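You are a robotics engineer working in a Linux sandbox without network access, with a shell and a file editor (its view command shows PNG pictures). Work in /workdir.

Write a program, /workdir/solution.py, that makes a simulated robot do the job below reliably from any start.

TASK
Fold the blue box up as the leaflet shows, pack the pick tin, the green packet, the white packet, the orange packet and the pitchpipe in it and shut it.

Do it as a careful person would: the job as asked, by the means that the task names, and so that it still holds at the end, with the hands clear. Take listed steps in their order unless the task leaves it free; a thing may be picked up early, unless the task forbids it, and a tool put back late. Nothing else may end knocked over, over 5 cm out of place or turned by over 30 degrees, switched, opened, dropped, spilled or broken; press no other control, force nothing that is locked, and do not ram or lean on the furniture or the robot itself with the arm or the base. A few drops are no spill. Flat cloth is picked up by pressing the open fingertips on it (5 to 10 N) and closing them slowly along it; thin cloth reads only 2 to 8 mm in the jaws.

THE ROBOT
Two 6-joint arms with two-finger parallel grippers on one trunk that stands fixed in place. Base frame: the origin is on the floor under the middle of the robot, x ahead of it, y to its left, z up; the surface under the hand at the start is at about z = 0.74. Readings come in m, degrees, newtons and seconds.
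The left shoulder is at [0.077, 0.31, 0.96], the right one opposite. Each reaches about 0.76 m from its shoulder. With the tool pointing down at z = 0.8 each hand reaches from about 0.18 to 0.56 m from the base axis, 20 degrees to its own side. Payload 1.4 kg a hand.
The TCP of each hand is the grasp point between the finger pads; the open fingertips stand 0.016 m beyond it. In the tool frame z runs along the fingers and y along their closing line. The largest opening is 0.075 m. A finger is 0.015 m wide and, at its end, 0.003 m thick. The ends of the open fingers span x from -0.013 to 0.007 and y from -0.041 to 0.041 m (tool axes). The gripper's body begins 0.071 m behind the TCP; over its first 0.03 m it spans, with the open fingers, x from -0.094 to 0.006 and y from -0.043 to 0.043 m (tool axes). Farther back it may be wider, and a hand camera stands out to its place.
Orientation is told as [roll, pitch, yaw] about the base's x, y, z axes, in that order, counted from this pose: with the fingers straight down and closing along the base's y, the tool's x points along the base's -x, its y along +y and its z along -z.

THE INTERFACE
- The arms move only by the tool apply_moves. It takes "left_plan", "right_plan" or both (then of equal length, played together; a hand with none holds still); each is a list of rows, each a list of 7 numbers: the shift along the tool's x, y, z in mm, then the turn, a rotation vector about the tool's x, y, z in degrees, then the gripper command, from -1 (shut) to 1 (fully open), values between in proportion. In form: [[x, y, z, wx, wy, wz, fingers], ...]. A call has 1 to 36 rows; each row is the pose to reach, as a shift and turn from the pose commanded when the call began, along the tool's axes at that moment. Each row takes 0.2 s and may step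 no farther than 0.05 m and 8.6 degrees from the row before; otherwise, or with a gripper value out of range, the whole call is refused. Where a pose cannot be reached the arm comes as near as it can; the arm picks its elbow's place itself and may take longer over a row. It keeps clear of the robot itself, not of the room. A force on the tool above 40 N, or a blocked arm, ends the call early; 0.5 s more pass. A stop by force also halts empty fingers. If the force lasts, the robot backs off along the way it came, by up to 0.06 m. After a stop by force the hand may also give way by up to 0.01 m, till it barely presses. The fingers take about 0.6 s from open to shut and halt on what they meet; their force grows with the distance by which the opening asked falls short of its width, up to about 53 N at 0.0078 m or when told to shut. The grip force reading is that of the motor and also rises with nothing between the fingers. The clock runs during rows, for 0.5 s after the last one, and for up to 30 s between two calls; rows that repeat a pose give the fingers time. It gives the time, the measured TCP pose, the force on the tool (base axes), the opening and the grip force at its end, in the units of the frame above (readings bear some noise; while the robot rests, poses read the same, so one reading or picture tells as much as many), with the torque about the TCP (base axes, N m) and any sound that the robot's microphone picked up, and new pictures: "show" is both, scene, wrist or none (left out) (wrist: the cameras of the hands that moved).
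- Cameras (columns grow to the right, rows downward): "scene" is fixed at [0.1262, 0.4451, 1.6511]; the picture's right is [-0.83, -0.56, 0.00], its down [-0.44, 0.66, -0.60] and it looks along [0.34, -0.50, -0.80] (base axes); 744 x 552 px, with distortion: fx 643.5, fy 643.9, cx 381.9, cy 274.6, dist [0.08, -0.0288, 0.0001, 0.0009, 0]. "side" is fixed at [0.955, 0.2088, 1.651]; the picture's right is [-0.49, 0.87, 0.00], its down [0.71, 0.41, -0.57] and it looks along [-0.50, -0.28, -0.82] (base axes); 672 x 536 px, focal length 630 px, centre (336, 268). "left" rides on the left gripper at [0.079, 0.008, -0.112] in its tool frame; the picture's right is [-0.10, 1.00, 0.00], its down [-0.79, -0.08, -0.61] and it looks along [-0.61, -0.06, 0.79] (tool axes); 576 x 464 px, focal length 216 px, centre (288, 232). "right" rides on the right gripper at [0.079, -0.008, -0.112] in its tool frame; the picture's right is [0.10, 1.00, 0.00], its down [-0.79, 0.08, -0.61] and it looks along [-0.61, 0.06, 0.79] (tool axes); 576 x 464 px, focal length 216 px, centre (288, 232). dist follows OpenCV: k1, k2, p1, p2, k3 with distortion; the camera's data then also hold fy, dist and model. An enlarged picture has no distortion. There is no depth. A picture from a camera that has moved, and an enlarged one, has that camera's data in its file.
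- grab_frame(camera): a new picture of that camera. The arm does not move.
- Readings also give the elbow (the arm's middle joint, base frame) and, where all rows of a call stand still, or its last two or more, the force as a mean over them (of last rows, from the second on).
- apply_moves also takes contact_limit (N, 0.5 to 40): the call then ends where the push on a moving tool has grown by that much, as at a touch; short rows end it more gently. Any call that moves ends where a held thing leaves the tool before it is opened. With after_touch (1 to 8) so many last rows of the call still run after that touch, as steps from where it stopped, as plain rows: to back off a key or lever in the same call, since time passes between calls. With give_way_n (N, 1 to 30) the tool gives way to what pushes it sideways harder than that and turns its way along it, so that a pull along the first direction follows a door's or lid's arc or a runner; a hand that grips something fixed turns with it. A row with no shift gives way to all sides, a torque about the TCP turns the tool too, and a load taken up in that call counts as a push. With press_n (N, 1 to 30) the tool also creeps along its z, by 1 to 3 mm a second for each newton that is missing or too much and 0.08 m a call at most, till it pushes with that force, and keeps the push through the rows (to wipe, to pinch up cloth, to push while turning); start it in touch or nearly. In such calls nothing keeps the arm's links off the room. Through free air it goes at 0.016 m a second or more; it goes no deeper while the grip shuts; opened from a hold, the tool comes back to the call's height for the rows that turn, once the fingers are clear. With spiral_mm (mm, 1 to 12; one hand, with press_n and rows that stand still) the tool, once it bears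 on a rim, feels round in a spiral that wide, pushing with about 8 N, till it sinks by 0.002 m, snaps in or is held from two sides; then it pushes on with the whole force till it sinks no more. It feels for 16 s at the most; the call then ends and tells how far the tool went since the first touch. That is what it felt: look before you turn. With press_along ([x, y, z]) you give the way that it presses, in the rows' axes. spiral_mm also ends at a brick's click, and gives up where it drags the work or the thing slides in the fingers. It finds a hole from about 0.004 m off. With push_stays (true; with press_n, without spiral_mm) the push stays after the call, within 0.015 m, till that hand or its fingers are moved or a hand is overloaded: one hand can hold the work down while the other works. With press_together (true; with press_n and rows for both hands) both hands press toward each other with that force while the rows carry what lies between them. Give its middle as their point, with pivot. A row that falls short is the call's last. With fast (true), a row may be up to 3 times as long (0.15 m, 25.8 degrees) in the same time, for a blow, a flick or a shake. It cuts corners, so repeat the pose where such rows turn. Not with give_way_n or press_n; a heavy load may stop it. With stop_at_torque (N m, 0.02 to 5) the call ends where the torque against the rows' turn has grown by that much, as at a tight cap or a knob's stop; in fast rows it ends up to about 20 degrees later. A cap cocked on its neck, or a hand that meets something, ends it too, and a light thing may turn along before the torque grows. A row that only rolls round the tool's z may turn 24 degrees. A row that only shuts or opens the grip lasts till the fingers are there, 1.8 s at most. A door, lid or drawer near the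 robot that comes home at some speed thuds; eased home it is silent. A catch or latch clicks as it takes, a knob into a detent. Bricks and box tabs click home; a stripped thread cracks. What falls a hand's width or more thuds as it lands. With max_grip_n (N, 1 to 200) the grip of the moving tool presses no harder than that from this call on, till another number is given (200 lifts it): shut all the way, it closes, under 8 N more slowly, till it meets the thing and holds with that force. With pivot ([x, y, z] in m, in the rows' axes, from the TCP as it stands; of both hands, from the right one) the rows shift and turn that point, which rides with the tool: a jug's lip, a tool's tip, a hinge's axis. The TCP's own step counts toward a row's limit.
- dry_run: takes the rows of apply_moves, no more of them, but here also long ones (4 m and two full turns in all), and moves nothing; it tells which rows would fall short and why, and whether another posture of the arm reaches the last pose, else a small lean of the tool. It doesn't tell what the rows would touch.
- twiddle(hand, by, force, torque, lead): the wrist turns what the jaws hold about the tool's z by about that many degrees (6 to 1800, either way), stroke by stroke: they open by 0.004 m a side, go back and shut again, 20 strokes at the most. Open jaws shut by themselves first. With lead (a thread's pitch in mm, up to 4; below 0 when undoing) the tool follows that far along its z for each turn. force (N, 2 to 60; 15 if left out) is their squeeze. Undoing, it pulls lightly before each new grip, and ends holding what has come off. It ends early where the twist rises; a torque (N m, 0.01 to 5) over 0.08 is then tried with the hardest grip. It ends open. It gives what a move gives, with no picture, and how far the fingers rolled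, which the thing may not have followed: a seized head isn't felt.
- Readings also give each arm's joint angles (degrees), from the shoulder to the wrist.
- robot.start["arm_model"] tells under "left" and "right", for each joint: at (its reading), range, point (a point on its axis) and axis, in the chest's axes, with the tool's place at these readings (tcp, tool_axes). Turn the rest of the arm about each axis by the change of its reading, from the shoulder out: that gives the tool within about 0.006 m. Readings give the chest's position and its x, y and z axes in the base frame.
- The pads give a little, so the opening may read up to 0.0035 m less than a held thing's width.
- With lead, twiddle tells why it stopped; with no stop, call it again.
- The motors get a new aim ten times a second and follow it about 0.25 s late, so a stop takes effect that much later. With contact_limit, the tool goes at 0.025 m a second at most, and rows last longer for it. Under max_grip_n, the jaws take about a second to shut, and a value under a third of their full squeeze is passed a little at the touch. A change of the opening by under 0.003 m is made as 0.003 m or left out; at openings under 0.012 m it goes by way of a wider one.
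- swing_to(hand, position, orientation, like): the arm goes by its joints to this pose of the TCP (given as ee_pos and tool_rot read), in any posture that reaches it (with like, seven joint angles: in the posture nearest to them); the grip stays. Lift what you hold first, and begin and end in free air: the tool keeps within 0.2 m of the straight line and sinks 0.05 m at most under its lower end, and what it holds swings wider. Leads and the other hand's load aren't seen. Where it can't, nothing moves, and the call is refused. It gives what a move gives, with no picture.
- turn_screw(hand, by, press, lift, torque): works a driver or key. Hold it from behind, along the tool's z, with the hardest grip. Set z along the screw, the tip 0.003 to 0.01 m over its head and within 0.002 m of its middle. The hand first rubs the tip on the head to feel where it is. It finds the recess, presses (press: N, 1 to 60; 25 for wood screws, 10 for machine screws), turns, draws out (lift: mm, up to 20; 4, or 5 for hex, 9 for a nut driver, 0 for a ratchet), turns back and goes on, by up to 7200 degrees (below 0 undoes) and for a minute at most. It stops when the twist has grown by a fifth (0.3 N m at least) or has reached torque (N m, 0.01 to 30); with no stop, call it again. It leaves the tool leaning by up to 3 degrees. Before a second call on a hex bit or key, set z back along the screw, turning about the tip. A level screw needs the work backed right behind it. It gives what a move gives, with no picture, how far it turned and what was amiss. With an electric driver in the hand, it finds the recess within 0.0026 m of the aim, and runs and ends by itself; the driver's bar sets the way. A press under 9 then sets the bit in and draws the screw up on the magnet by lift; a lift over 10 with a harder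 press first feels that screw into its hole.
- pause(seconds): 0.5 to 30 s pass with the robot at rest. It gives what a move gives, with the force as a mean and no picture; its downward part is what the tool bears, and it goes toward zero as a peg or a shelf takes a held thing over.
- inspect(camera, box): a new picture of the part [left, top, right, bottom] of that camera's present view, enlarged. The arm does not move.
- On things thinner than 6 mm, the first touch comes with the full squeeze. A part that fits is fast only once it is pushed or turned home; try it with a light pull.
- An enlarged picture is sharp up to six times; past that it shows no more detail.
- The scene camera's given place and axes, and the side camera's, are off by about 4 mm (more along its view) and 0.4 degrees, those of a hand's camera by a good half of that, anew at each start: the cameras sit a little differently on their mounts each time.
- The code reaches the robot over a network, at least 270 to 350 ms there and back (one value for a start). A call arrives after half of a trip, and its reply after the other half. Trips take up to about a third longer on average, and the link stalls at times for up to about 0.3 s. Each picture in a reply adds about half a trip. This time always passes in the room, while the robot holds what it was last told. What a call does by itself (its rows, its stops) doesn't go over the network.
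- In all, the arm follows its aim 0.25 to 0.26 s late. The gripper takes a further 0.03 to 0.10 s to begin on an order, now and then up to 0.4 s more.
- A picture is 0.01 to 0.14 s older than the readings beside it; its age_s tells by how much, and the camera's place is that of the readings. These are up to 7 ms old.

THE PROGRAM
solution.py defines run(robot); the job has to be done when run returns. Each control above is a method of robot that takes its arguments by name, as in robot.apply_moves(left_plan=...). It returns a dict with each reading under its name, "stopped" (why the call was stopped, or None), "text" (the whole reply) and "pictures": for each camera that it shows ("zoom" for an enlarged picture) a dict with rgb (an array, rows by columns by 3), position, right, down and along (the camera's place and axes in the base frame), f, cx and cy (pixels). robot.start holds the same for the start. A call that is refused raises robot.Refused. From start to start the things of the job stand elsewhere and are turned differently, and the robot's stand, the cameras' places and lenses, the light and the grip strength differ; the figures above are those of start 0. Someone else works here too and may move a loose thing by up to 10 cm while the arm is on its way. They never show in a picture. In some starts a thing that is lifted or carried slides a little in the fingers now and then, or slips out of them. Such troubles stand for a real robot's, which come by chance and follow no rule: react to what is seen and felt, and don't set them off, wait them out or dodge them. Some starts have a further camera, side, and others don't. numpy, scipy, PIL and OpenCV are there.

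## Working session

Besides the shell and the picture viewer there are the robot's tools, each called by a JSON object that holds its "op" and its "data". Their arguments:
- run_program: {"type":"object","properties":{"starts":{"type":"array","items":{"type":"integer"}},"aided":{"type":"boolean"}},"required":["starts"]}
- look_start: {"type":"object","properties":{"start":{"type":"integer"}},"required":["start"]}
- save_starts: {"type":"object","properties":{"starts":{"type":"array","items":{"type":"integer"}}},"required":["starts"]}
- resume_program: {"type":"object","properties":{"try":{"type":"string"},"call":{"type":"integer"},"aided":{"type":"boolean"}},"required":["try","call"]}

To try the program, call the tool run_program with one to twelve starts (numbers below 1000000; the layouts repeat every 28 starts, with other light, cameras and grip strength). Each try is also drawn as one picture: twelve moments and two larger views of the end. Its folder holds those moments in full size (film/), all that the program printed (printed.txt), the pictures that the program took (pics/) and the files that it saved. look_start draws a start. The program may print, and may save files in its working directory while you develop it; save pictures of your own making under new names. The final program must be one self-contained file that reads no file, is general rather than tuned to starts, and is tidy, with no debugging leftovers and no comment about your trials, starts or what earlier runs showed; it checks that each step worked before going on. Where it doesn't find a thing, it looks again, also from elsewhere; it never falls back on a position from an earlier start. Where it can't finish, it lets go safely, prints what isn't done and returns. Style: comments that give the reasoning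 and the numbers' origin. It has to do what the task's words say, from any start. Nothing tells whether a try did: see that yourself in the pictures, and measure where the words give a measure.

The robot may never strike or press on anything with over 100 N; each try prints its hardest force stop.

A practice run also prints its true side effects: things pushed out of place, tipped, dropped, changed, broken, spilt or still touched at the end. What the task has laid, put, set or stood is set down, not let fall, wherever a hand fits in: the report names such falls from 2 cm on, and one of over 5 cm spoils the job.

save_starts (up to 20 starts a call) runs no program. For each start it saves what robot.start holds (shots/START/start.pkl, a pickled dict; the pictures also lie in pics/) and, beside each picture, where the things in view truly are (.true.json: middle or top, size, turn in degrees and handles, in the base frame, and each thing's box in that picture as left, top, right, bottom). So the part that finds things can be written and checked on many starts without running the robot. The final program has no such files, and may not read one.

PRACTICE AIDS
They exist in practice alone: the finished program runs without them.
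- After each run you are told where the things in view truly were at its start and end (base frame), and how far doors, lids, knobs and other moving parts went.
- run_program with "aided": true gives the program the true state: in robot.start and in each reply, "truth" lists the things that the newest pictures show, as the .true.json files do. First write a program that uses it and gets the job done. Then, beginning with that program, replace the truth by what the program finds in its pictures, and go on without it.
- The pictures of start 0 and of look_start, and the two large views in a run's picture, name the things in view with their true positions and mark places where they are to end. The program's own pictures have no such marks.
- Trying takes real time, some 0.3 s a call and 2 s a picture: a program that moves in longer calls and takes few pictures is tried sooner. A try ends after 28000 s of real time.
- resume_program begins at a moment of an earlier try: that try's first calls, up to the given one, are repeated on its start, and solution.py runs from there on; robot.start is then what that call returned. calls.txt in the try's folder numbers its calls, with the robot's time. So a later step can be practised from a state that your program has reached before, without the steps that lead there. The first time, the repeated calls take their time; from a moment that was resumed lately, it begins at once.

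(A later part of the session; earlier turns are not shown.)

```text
truly, at the start (base frame, m): blue box middle [0.419, -0.076, 0.741], turned -116.0 degrees; pick tin middle [0.4, 0.208, 0.748], turned 67.0 degrees; blue box inside top [0.421, -0.077, 0.743], turned -116.0 degrees; green packet middle [0.492, 0.149, 0.749], turned 34.0 degrees; white packet middle [0.61, 0.073, 0.748], turned 21.0 degrees; orange packet middle [0.384, -0.336, 0.75], turned 118.0 degrees; pitchpipe middle [0.737, -0.28, 0.748], turned 22.0 degrees; hand brush middle [0.455, 0.385, 0.889], turned -88.0 degrees; blue box right side middle [0.37, -0.175, 0.741], turned to 0.0 degrees (shut 90.0, open 0.0); blue box right front ear middle [0.283, -0.131, 0.741], turned to -0.0 degrees (shut 90.0, open 0.0); blue box right back ear middle [0.455, -0.217, 0.741], turned to 0.0 degrees (shut 90.0, open 0.0); blue box front wall middle [0.334, -0.034, 0.741], turned to -0.0 degrees (shut 90.0, open 0.0); blue box wall top middle [0.31, -0.022, 0.741], turned to -0.0 degrees (shut 90.0, open 0.0); blue box back wall middle [0.505, -0.119, 0.741], turned to -0.0 degrees (shut 90.0, open 0.0); blue box inner wall middle [0.286, -0.01, 0.741], turned to -0.0 degrees (shut 90.0, open 0.0); blue box right lid wing middle [0.544, -0.249, 0.741], turned to 0.0 degrees (shut 90.0, open 0.0)
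truly, at the end (base frame, m): blue box middle [0.352, -0.095, 0.741], turned -94.0 degrees; blue box inside top [0.353, -0.096, 0.743], turned -94.0 degrees; green packet middle [0.335, -0.045, 0.752], turned -4.0 degrees; white packet middle [0.331, -0.093, 0.751], turned -5.0 degrees; orange packet middle [0.325, -0.142, 0.753], turned 175.0 degrees; pitchpipe middle [0.386, -0.138, 0.751], turned 19.0 degrees; blue box right front ear middle [0.279, -0.148, 0.765], turned to 89.6 degrees (shut 90.0, open 0.0); blue box right lid wing middle [0.351, -0.177, 0.769], turned to 90.6 degrees (shut 90.0, open 0.0); blue box right side middle [0.346, -0.182, 0.765], turned to 89.5 degrees (shut 90.0, open 0.0); blue box wall top middle [0.283, -0.091, 0.789], turned to 90.2 degrees (shut 90.0, open 0.0); blue box lid middle [0.359, -0.096, 0.787], turned to 93.9 degrees (shut 90.0, open 0.0); blue box lid flap middle [0.292, -0.091, 0.766], turned to 85.8 degrees (shut 90.0, open 0.0); blue box front wall middle [0.28, -0.091, 0.765], turned to 89.4 degrees (shut 90.0, open 0.0); blue box inner wall middle [0.287, -0.091, 0.765], turned to 88.9 degrees (shut 90.0, open 0.0); blue box right back ear middle [0.416, -0.16, 0.765], turned to 89.7 degrees (shut 90.0, open 0.0); blue box left front ear middle [0.287, -0.033, 0.765], turned to 89.6 degrees (shut 90.0, open 0.0)
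truly, parts that move: blue box right side turns from 90 (shut) to 0 (open) degrees: 0 at the start, 0 to 149.7 on the way, 89.5 at the end; blue box right front ear turns from 90 (shut) to 0 (open) degrees: -0 at the start, -39.6 to 156.8 on the way, 89.6 at the end; blue box right back ear turns from 90 (shut) to 0 (open) degrees: 0 at the start, -39.6 to 160.5 on the way, 89.7 at the end; blue box front wall turns from 90 (shut) to 0 (open) degrees: -0 at the start, -0 to 90.6 on the way, 89.4 at the end; blue box wall top turns from 90 (shut) to 0 (open) degrees: -0 at the start, -0 to 95.5 on the way, 90.2 at the end; blue box back wall turns from 90 (shut) to 0 (open) degrees: -0 at the start, -0.1 to 90.5 on the way, 87.4 at the end; blue box inner wall turns from 90 (shut) to 0 (open) degrees: -0 at the start, -0 to 110.4 on the way, 88.9 at the end; blue box right lid wing turns from 90 (shut) to 0 (open) degrees: 0 at the start, 0 to 158 on the way, 90.6 at the end
done

start 89: the program ran to its end; ended at 895 s after 442 calls; force stops 0; side effects: none; picture: runs/097_start89/film.png
truly, at the start (base frame, m): blue box middle [0.445, -0.033, 0.741], turned -88.0 degrees; pick tin middle [0.483, 0.184, 0.748], turned -4.0 degrees; blue box inside top [0.447, -0.033, 0.743], turned -88.0 degrees; green packet middle [0.613, 0.202, 0.749], turned -117.0 degrees; white packet middle [0.4, 0.199, 0.748], turned -169.0 degrees; orange packet middle [0.45, -0.349, 0.75], turned -139.0 degrees; pitchpipe middle [0.604, -0.327, 0.748], turned 1.0 degrees; hand brush middle [0.405, 0.385, 0.889], turned -88.0 degrees; blue box right front ear middle [0.35, -0.145, 0.741], turned to -0.0 degrees (shut 90.0, open 0.0); blue box inner wall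 middle [0.296, -0.036, 0.741], turned to 0.0 degrees (shut 90.0, open 0.0); blue box wall top middle [0.323, -0.036, 0.741], turned to -0.0 degrees (shut 90.0, open 0.0); blue box front wall middle [0.35, -0.035, 0.741], turned to -0.0 degrees (shut 90.0, open 0.0); sponge middle [0.402, 0.675, 0.866]; blue box right side middle [0.448, -0.143, 0.741], turned to 0.0 degrees (shut 90.0, open 0.0); sanding block middle [0.485, 0.675, 0.865], turned -84.0 degrees; blue box left front ear middle [0.345, 0.075, 0.741], turned to -0.0 degrees (shut 90.0, open 0.0)
truly, at the end (base frame, m): blue box middle [0.336, -0.086, 0.741], turned -92.0 degrees; pick tin middle [0.376, -0.052, 0.751], turned -91.0 degrees; blue box inside top [0.338, -0.086, 0.743], turned -92.0 degrees; green packet middle [0.319, -0.035, 0.752], turned 178.0 degrees; white packet middle [0.314, -0.082, 0.751], turned 176.0 degrees; orange packet middle [0.31, -0.136, 0.753], turned 178.0 degrees; pitchpipe middle [0.371, -0.13, 0.751], turned -1.0 degrees; blue box right side middle [0.333, -0.173, 0.765], turned to 89.6 degrees (shut 90.0, open 0.0); blue box right lid wing middle [0.338, -0.167, 0.769], turned to 93.7 degrees (shut 90.0, open 0.0); blue box right front ear middle [0.266, -0.141, 0.765], turned to 89.6 degrees (shut 90.0, open 0.0); blue box wall top middle [0.268, -0.084, 0.788], turned to 91.4 degrees (shut 90.0, open 0.0); blue box lid middle [0.343, -0.086, 0.786], turned to 94.2 degrees (shut 90.0, open 0.0); blue box front wall middle [0.265, -0.084, 0.765], turned to 89.4 degrees (shut 90.0, open 0.0); blue box inner wall middle [0.272, -0.084, 0.765], turned to 87.8 degrees (shut 90.0, open 0.0); blue box lid flap middle [0.276, -0.084, 0.765], turned to 85.4 degrees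 (shut 90.0, open 0.0); blue box right back ear middle [0.402, -0.149, 0.765], turned to 90.5 degrees (shut 90.0, open 0.0)
truly, parts that move: blue box right front ear turns from 90 (shut) to 0 (open) degrees: -0 at the start, -30.1 to 157.9 on the way, 89.6 at the end; blue box inner wall turns from 90 (shut) to 0 (open) degrees: 0 at the start, 0 to 111.2 on the way, 87.8 at the end; blue box wall top turns from 90 (shut) to 0 (open) degrees: -0 at the start, -0 to 95.8 on the way, 91.4 at the end; blue box front wall turns from 90 (shut) to 0 (open) degrees: -0 at the start, -0 to 90.5 on the way, 89.4 at the end; blue box right side turns from 90 (shut) to 0 (open) degrees: 0 at the start, -0.1 to 147.4 on the way, 89.6 at the end; blue box left front ear turns from 90 (shut) to 0 (open) degrees: -0 at the start, -32 to 159.4 on the way, 89.6 at the end; blue box right back ear turns from 90 (shut) to 0 (open) degrees: 0 at the start, -30.1 to 161.1 on the way, 90.5 at the end; blue box left side turns from 90 (shut) to 0 (open) degrees: 0 at the start, -0.1 to 147.8 on the way, 89.6 at the end
done

start 93: the program ran to its end; ended at 964 s after 550 calls; force stops 0; side effects: none; picture: runs/097_start93/film.png
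truly, at the start (base frame, m): blue box middle [0.388, -0.118, 0.741], turned -107.0 degrees; pick tin middle [0.601, 0.138, 0.748], turned 115.0 degrees; blue box inside top [0.39, -0.119, 0.743], turned -107.0 degrees; green packet middle [0.31, 0.117, 0.749], turned 75.0 degrees; white packet middle [0.408, 0.073, 0.748], turned 3.0 degrees; orange packet middle [0.278, -0.396, 0.75], turned 168.0 degrees; pitchpipe middle [0.369, -0.325, 0.748], turned 62.0 degrees; hand brush middle [0.355, 0.335, 0.889], turned -88.0 degrees; maple blank middle [0.524, 0.52, 0.862], turned -90.0 degrees; sponge middle [0.352, 0.625, 0.866]; sanding block middle [0.435, 0.625, 0.865], turned -84.0 degrees; blue box right side middle [0.355, -0.224, 0.741], turned to 0.0 degrees (shut 90.0, open 0.0); blue box right front ear middle [0.262, -0.195, 0.741], turned to -0.0 degrees (shut 90.0, open 0.0); black test lead middle [0.625, 0.44, 0.855]; blue box right back ear middle [0.446, -0.252, 0.741], turned to 0.0 degrees (shut 90.0, open 0.0); blue box front wall middle [0.297, -0.09, 0.741], turned to -0.0 degrees (shut 90.0, open 0.0)
truly, at the end (base frame, m): blue box inside top [0.348, -0.1, 0.743], turned -93.0 degrees; blue box right lid wing middle [0.347, -0.181, 0.77], turned to 93.8 degrees (shut 90.0, open 0.0); blue box right side middle [0.343, -0.187, 0.765], turned to 89.6 degrees (shut 90.0, open 0.0); sponge middle [0.352, 0.625, 0.866]; blue box wall top middle [0.278, -0.097, 0.789], turned to 89.8 degrees (shut 90.0, open 0.0); blue box lid middle [0.354, -0.1, 0.788], turned to 93.3 degrees (shut 90.0, open 0.0); blue box lid flap middle [0.286, -0.097, 0.768], turned to 86.3 degrees (shut 90.0, open 0.0); blue box inner wall middle [0.282, -0.097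, 0.765], turned to 89.3 degrees (shut 90.0, open 0.0); blue box front wall middle [0.275, -0.097, 0.765], turned to 89.4 degrees (shut 90.0, open 0.0); blue box back wall middle [0.419, -0.103, 0.765], turned to 87.4 degrees (shut 90.0, open 0.0); hand brush middle [0.355, 0.335, 0.889], turned -88.0 degrees; sanding block middle [0.435, 0.625, 0.865], turned -84.0 degrees; blue box left lid wing middle [0.354, -0.021, 0.77], turned to 97.7 degrees (shut 90.0, open 0.0); blue box left side middle [0.35, -0.013, 0.765], turned to 89.3 degrees (shut 90.0, open 0.0); maple blank middle [0.524, 0.52, 0.862], turned -90.0 degrees
truly, parts that move: blue box right side turns from 90 (shut) to 0 (open) degrees: 0 at the start, -0.1 to 150.3 on the way, 89.6 at the end; blue box right front ear turns from 90 (shut) to 0 (open) degrees: -0 at the start, -42.1 to 155.9 on the way, 89.6 at the end; blue box right back ear turns from 90 (shut) to 0 (open) degrees: 0 at the start, -42.1 to 159.2 on the way, 89.4 at the end; blue box front wall turns from 90 (shut) to 0 (open) degrees: -0 at the start, -0 to 90.6 on the way, 89.4 at the end; meter range dial turns from 0 (shut) to 120 (open) degrees: 0 at the start, 0 to 0 on the way, 0 at the end; blue box wall top turns from 90 (shut) to 0 (open) degrees: -0 at the start, -0 to 95.9 on the way, 89.8 at the end; blue box inner wall turns from 90 (shut) to 0 (open) degrees: 0 at the start, 0 to 111.4 on the way, 89.3 at the end; blue box back wall turns from 90 (shut) to 0 (open) degrees: -0 at the start, -0.6 to 90.5 on the way, 87.4 at the end
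done

start 98: the program ran to its end; ended at 1091 s after 501 calls; force stops 0; side effects: none; picture: runs/097_start98/film.png
truly, at the start (base frame, m): blue box middle [0.358, -0.111, 0.741], turned -93.0 degrees; pick tin middle [0.248, 0.092, 0.748], turned 151.0 degrees; blue box inside top [0.36, -0.112, 0.743], turned -93.0 degrees; green packet middle [0.358, 0.139, 0.749], turned -30.0 degrees; white packet middle [0.453, 0.061, 0.748], turned 152.0 degrees; orange packet middle [0.415, -0.332, 0.75], turned 127.0 degrees; pitchpipe middle [0.535, -0.394, 0.748], turned 1.0 degrees; hand brush middle [0.355, 0.335, 0.889], turned -88.0 degrees; blue box right front ear middle [0.255, -0.216, 0.741], turned to -0.0 degrees (shut 90.0, open 0.0); blue box right side middle [0.352, -0.221, 0.741], turned to 0.0 degrees (shut 90.0, open 0.0); sponge middle [0.352, 0.625, 0.866]; blue box right back ear middle [0.447, -0.226, 0.741], turned to 0.0 degrees (shut 90.0, open 0.0); blue box front wall middle [0.263, -0.106, 0.741], turned to -0.0 degrees (shut 90.0, open 0.0); blue box wall top middle [0.236, -0.105, 0.741], turned to -0.0 degrees (shut 90.0, open 0.0); sanding block middle [0.435, 0.625, 0.865], turned -84.0 degrees; maple blank middle [0.524, 0.52, 0.862], turned -90.0 degrees
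truly, at the end (base frame, m): blue box middle [0.332, -0.097, 0.741], turned -93.0 degrees; pick tin middle [0.377, -0.065, 0.751], turned 88.0 degrees; blue box inside top [0.333, -0.097, 0.743], turned -93.0 degrees; green packet middle [0.316, -0.046, 0.752], turned 179.0 degrees; white packet middle [0.31, -0.094, 0.751], turned 176.0 degrees; orange packet middle [0.309, -0.145, 0.753], turned 177.0 degrees; pitchpipe middle [0.366, -0.139, 0.751], turned -2.0 degrees; blue box left front ear middle [0.266, -0.036, 0.765], turned to 89.6 degrees (shut 90.0, open 0.0); blue box wall top middle [0.263, -0.093, 0.789], turned to 90.4 degrees (shut 90.0, open 0.0); blue box left side middle [0.336, -0.01, 0.765], turned to 89.2 degrees (shut 90.0, open 0.0); blue box right front ear middle [0.26, -0.151, 0.765], turned to 89.6 degrees (shut 90.0, open 0.0); blue box front wall middle [0.26, -0.093, 0.765], turned to 89.4 degrees (shut 90.0, open 0.0); blue box inner wall middle [0.267, -0.094, 0.765], turned to 88.7 degrees (shut 90.0, open 0.0); blue box right side middle [0.327, -0.184, 0.765], turned to 89.4 degrees (shut 90.0, open 0.0); blue box left back ear middle [0.403, -0.04, 0.765], turned to 90.1 degrees (shut 90.0, open 0.0); blue box right back ear middle [0.396, -0.161, 0.765], turned to 90.5 degrees (shut 90.0, open 0.0)
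truly, parts that move: blue box right front ear turns from 90 (shut) to 0 (open) degrees: -0 at the start, -30.7 to 155.8 on the way, 89.6 at the end; blue box right side turns from 90 (shut) to 0 (open) degrees: 0 at the start, 0 to 147.5 on the way, 89.4 at the end; blue box right back ear turns from 90 (shut) to 0 (open) degrees: 0 at the start, -30.6 to 161.4 on the way, 90.5 at the end; blue box front wall turns from 90 (shut) to 0 (open) degrees: -0 at the start, -0 to 90.5 on the way, 89.4 at the end; blue box wall top turns from 90 (shut) to 0 (open) degrees: -0 at the start, -0 to 95.9 on the way, 90.4 at the end; blue box inner wall turns from 90 (shut) to 0 (open) degrees: -0 at the start, -0 to 109.6 on the way, 88.7 at the end; blue box back wall turns from 90 (shut) to 0 (open) degrees: -0 at the start, -0.1 to 88.6 on the way, -0 at the end; blue box left front ear turns from 90 (shut) to 0 (open) degrees: -0 at the start, -33 to 161.4 on the way, 89.6 at the end
NOT DONE shut: could not shut the lid

start 103: the program ran to its end; ended at 131 s after 84 calls; force stops 0; side effects: none; picture: runs/097_start103/film.png
truly, at the start (base frame, m): blue box middle [0.404, -0.093, 0.741], turned -68.0 degrees; pick tin middle [0.606, 0.155, 0.748], turned -66.0 degrees; blue box inside top [0.406, -0.092, 0.743], turned -68.0 degrees; green packet middle [0.423, 0.157, 0.749], turned 107.0 degrees; white packet middle [0.526, 0.176, 0.748], turned -154.0 degrees; orange packet middle [0.447, -0.359, 0.75], turned -178.0 degrees; pitchpipe middle [0.549, -0.357, 0.748], turned -147.0 degrees; hand brush middle [0.405, 0.385, 0.889], turned -88.0 degrees; blue box wall top middle [0.291, -0.139, 0.741], turned to -0.0 degrees (shut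 90.0, open 0.0); blue box front wall middle [0.316, -0.129, 0.741], turned to -0.0 degrees (shut 90.0, open 0.0); blue box inner wall middle [0.267, -0.15, 0.741], turned to -0.0 degrees (shut 90.0, open 0.0); blue box right front ear middle [0.356, -0.232, 0.741], turned to -0.0 degrees (shut 90.0, open 0.0); blue box left front ear middle [0.272, -0.028, 0.741], turned to -0.0 degrees (shut 90.0, open 0.0); sponge middle [0.402, 0.675, 0.866]; blue box right side middle [0.446, -0.195, 0.741], turned to 0.0 degrees (shut 90.0, open 0.0); blue box left side middle [0.362, 0.009, 0.741], turned to 0.0 degrees (shut 90.0, open 0.0)
truly, at the end (base frame, m): blue box middle [0.404, -0.093, 0.741], turned -68.0 degrees; pick tin middle [0.606, 0.155, 0.748], turned -66.0 degrees; blue box inside top [0.406, -0.092, 0.743], turned -68.0 degrees; green packet middle [0.423, 0.157, 0.749], turned 107.0 degrees; white packet middle [0.526, 0.176, 0.748], turned -154.0 degrees; orange packet middle [0.447, -0.359, 0.75], turned -178.0 degrees; pitchpipe middle [0.549, -0.357, 0.748], turned -147.0 degrees; blue box left side middle [0.362, 0.009, 0.741], turned to 0.0 degrees (shut 90.0, open 0.0); blue box left back ear middle [0.45, 0.045, 0.741], turned to 0.0 degrees (shut 90.0, open 0.0); blue box back wall middle [0.492, -0.057, 0.741], turned to -0.0 degrees (shut 90.0, open 0.0); blue box front wall middle [0.316, -0.129, 0.741], turned to -0.0 degrees (shut 90.0, open 0.0); blue box left front ear middle [0.272, -0.028, 0.741], turned to -0.0 degrees (shut 90.0, open 0.0); blue box wall top middle [0.291, -0.139, 0.741], turned to -0.0 degrees (shut 90.0, open 0.0); blue box right side middle [0.446, -0.195, 0.741], turned to 0.0 degrees (shut 90.0, open 0.0);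 blue box left lid wing middle [0.54, 0.071, 0.741], turned to 0.0 degrees (shut 90.0, open 0.0); blue box inner wall middle [0.267, -0.15, 0.741], turned to -0.0 degrees (shut 90.0, open 0.0)
truly, parts that move: blue box wall top turns from 90 (shut) to 0 (open) degrees: -0 at the start, -0 to -0 on the way, -0 at the end; blue box front wall turns from 90 (shut) to 0 (open) degrees: -0 at the start, -0 to -0 on the way, -0 at the end; blue box inner wall turns from 90 (shut) to 0 (open) degrees: -0 at the start, -0 to -0 on the way, -0 at the end; blue box right front ear turns from 90 (shut) to 0 (open) degrees: -0 at the start, -0 to -0 on the way, -0 at the end; blue box left front ear turns from 90 (shut) to 0 (open) degrees: -0 at the start, -0 to -0 on the way, -0 at the end; blue box right side turns from 90 (shut) to 0 (open) degrees: 0 at the start, 0 to 0 on the way, 0 at the end; blue box left side turns from 90 (shut) to 0 (open) degrees: 0 at the start, 0 to 0 on the way, 0 at the end; blue box right back ear turns from 90 (shut) to 0 (open) degrees: 0 at the start, 0 to 0 on the way, 0 at the end
NOT DONE survey: could not find the flat blue box

start 109: the program ran to its end; ended at 828 s after 470 calls; force stops 0; side effects: none; picture: runs/097_start109/film.png
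truly, at the start (base frame, m): blue box middle [0.388, -0.14, 0.741], turned -70.0 degrees; pick tin middle [0.54, 0.153, 0.748], turned 110.0 degrees; blue box inside top [0.39, -0.14, 0.743], turned -70.0 degrees; green packet middle [0.622, 0.075, 0.749], turned -95.0 degrees; white packet middle [0.395, 0.075, 0.748], turned 52.0 degrees; orange packet middle [0.486, -0.364, 0.75], turned 164.0 degrees; pitchpipe middle [0.328, -0.418, 0.748], turned -157.0 degrees; hand brush middle [0.405, 0.335, 0.889], turned -88.0 degrees; blue box right front ear middle [0.333, -0.277, 0.741], turned to -0.0 degrees (shut 90.0, open 0.0); blue box right side middle [0.425, -0.244, 0.741], turned to 0.0 degrees (shut 90.0, open 0.0); blue box front wall middle [0.299, -0.172, 0.741], turned to -0.0 degrees (shut 90.0, open 0.0); sponge middle [0.402, 0.625, 0.866]; blue box wall top middle [0.273, -0.181, 0.741], turned to -0.0 degrees (shut 90.0, open 0.0); blue box inner wall middle [0.248, -0.19, 0.741], turned to -0.0 degrees (shut 90.0, open 0.0); blue box right back ear middle [0.514, -0.212, 0.741], turned to 0.0 degrees (shut 90.0, open 0.0); sanding block middle [0.485, 0.625, 0.865], turned -84.0 degrees
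truly, at the end (base frame, m): blue box inside top [0.356, -0.109, 0.743], turned -93.0 degrees; blue box right lid wing middle [0.355, -0.192, 0.77], turned to 89.3 degrees (shut 90.0, open 0.0); blue box right side middle [0.351, -0.196, 0.765], turned to 90.0 degrees (shut 90.0, open 0.0); blue box wall top middle [0.286, -0.106, 0.788], turned to 92.3 degrees (shut 90.0, open 0.0); blue box lid middle [0.362, -0.11, 0.788], turned to 93.0 degrees (shut 90.0, open 0.0); blue box lid flap middle [0.294, -0.107, 0.769], turned to 86.6 degrees (shut 90.0, open 0.0); blue box front wall middle [0.283, -0.106, 0.765], turned to 89.4 degrees (shut 90.0, open 0.0); blue box inner wall middle [0.29, -0.106, 0.765], turned to 86.8 degrees (shut 90.0, open 0.0); sponge middle [0.402, 0.625, 0.866]; blue box back wall middle [0.427, -0.113, 0.765], turned to 87.4 degrees (shut 90.0, open 0.0); blue box left lid wing middle [0.362, -0.03, 0.77], turned to 96.3 degrees (shut 90.0, open 0.0); blue box left back ear middle [0.426, -0.052, 0.765], turned to 89.7 degrees (shut 90.0, open 0.0); blue box left side middle [0.358, -0.023, 0.765], turned to 89.5 degrees (shut 90.0, open 0.0); hand brush middle [0.405, 0.335, 0.889], turned -88.0 degrees; sanding block middle [0.485, 0.625, 0.865], turned -84.0 degrees
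truly, parts that move: blue box right front ear turns from 90 (shut) to 0 (open) degrees: -0 at the start, -34.7 to 154.4 on the way, 89.6 at the end; blue box right side turns from 90 (shut) to 0 (open) degrees: 0 at the start, 0 to 148.4 on the way, 90 at the end; blue box front wall turns from 90 (shut) to 0 (open) degrees: -0 at the start, -0 to 90.5 on the way, 89.4 at the end; blue box wall top turns from 90 (shut) to 0 (open) degrees: -0 at the start, -0 to 96.2 on the way, 92.3 at the end; blue box inner wall turns from 90 (shut) to 0 (open) degrees: -0 at the start, -0 to 110.2 on the way, 86.8 at the end; blue box right back ear turns from 90 (shut) to 0 (open) degrees: 0 at the start, -34.6 to 160.5 on the way, 90.3 at the end; blue box left front ear turns from 90 (shut) to 0 (open) degrees: -0 at the start, -31.2 to 157.1 on the way, 89.6 at the end; blue box left side turns from 90 (shut) to 0 (open) degrees: 0 at the start, -0.1 to 147.7 on the way, 89.5 at the end
done
```

```bash
cd /workdir; ls; ls src tools; cat tools/l3.sh; cat tools/lg.sh; ls -d */097* 097* 2>/dev/null | head -20
```

```text
__pycache__
b.sh
dev.sh
exp
last.sh
old
pics
runs
shots
solution.py
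src
start0
tools
v
src:
10_geom.py
20_box.py
30_vision.py
40_hands.py
50_place.py
60_job.py
90_dev.py

tools:
cl.py
dumps.py
fake.py
fakeall.sh
l2.sh
l3.sh
lg.sh
load.py
locs.py
offsets.pkl
ov.py
reg.py
relearn.py
rims.py
sub.py
things.py
u.py
#!/bin/bash
# l3.sh run: one line per step: calls, then the main events
python3 - $1 <<'P'
import sys,re,collections
ev=[];last=None
for l in open(f'/workdir/runs/{sys.argv[1]}/log.txt',errors='ignore'):
    w=l.split()
    if not w: continue
    if l.startswith('>> END'): print(f'{w[2]}@{w[4]}:',' '.join(ev)[:330]); ev=[]
    elif l.startswith('>> Could'): ev.append('!'+re.search(r'\((.{0,28})',l)[1].split(')')[0]+'!')
    elif l.startswith('>> NOT') or l.startswith('>> CRASH'): print(' '.join(ev)[:400],l.strip()[:70]); ev=[]
    elif l.startswith('>> '):
        if 'RESYNC' not in l: ev.append('{'+l[3:30].strip()+'}')
    elif 'LOOK until' in l: ev.append('['+','.join(x for x in w[7:] if re.match(r'[a-z]+:',x) and not x.startswith(('top','inner:9','inner:10')))+']' if 'FAILED' not in l else '[FAILED]'); last=None
    elif len(w)>1 and w[1].split(':')[0] in('prise','sweep','drag','tow','lift_front','lock_front','press_wall','roll_tray','fork_flap','swing_lid','tuck_flap','press_lid','carry'):
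        k=w[1].split(':')[0]
        if k!=last: ev.append(k)
        last=k
    elif 'LOOK settle' in l: last=None
    if 'click' in l: ev.append('CLICK')
if ev: print(' '.join(ev)[:400])
P
#!/bin/bash
# lg.sh run from to : condensed log
f=/workdir/runs/$1/log.txt
if [ -z "$2" ]; then grep -a "^>>\|LOOK until\|FAILED\|stopped\|reach" $f | sed 's/LOOK until:[0-9]* //; s/ real=.*//; s/[0-9]p [0-9.]*s //' | cut -c1-170; else awk -v a=$2 -v b=$3 '{if($1+0>0)n=$1+0; if(n>=a&&n<=b)print}' $f | cut -c1-${4:-170}; fi
runs/097_start102
runs/097_start103
runs/097_start109
runs/097_start111
runs/097_start84
runs/097_start86
runs/097_start87
runs/097_start89
runs/097_start93
runs/097_start96
runs/097_start97
runs/097_start98
```

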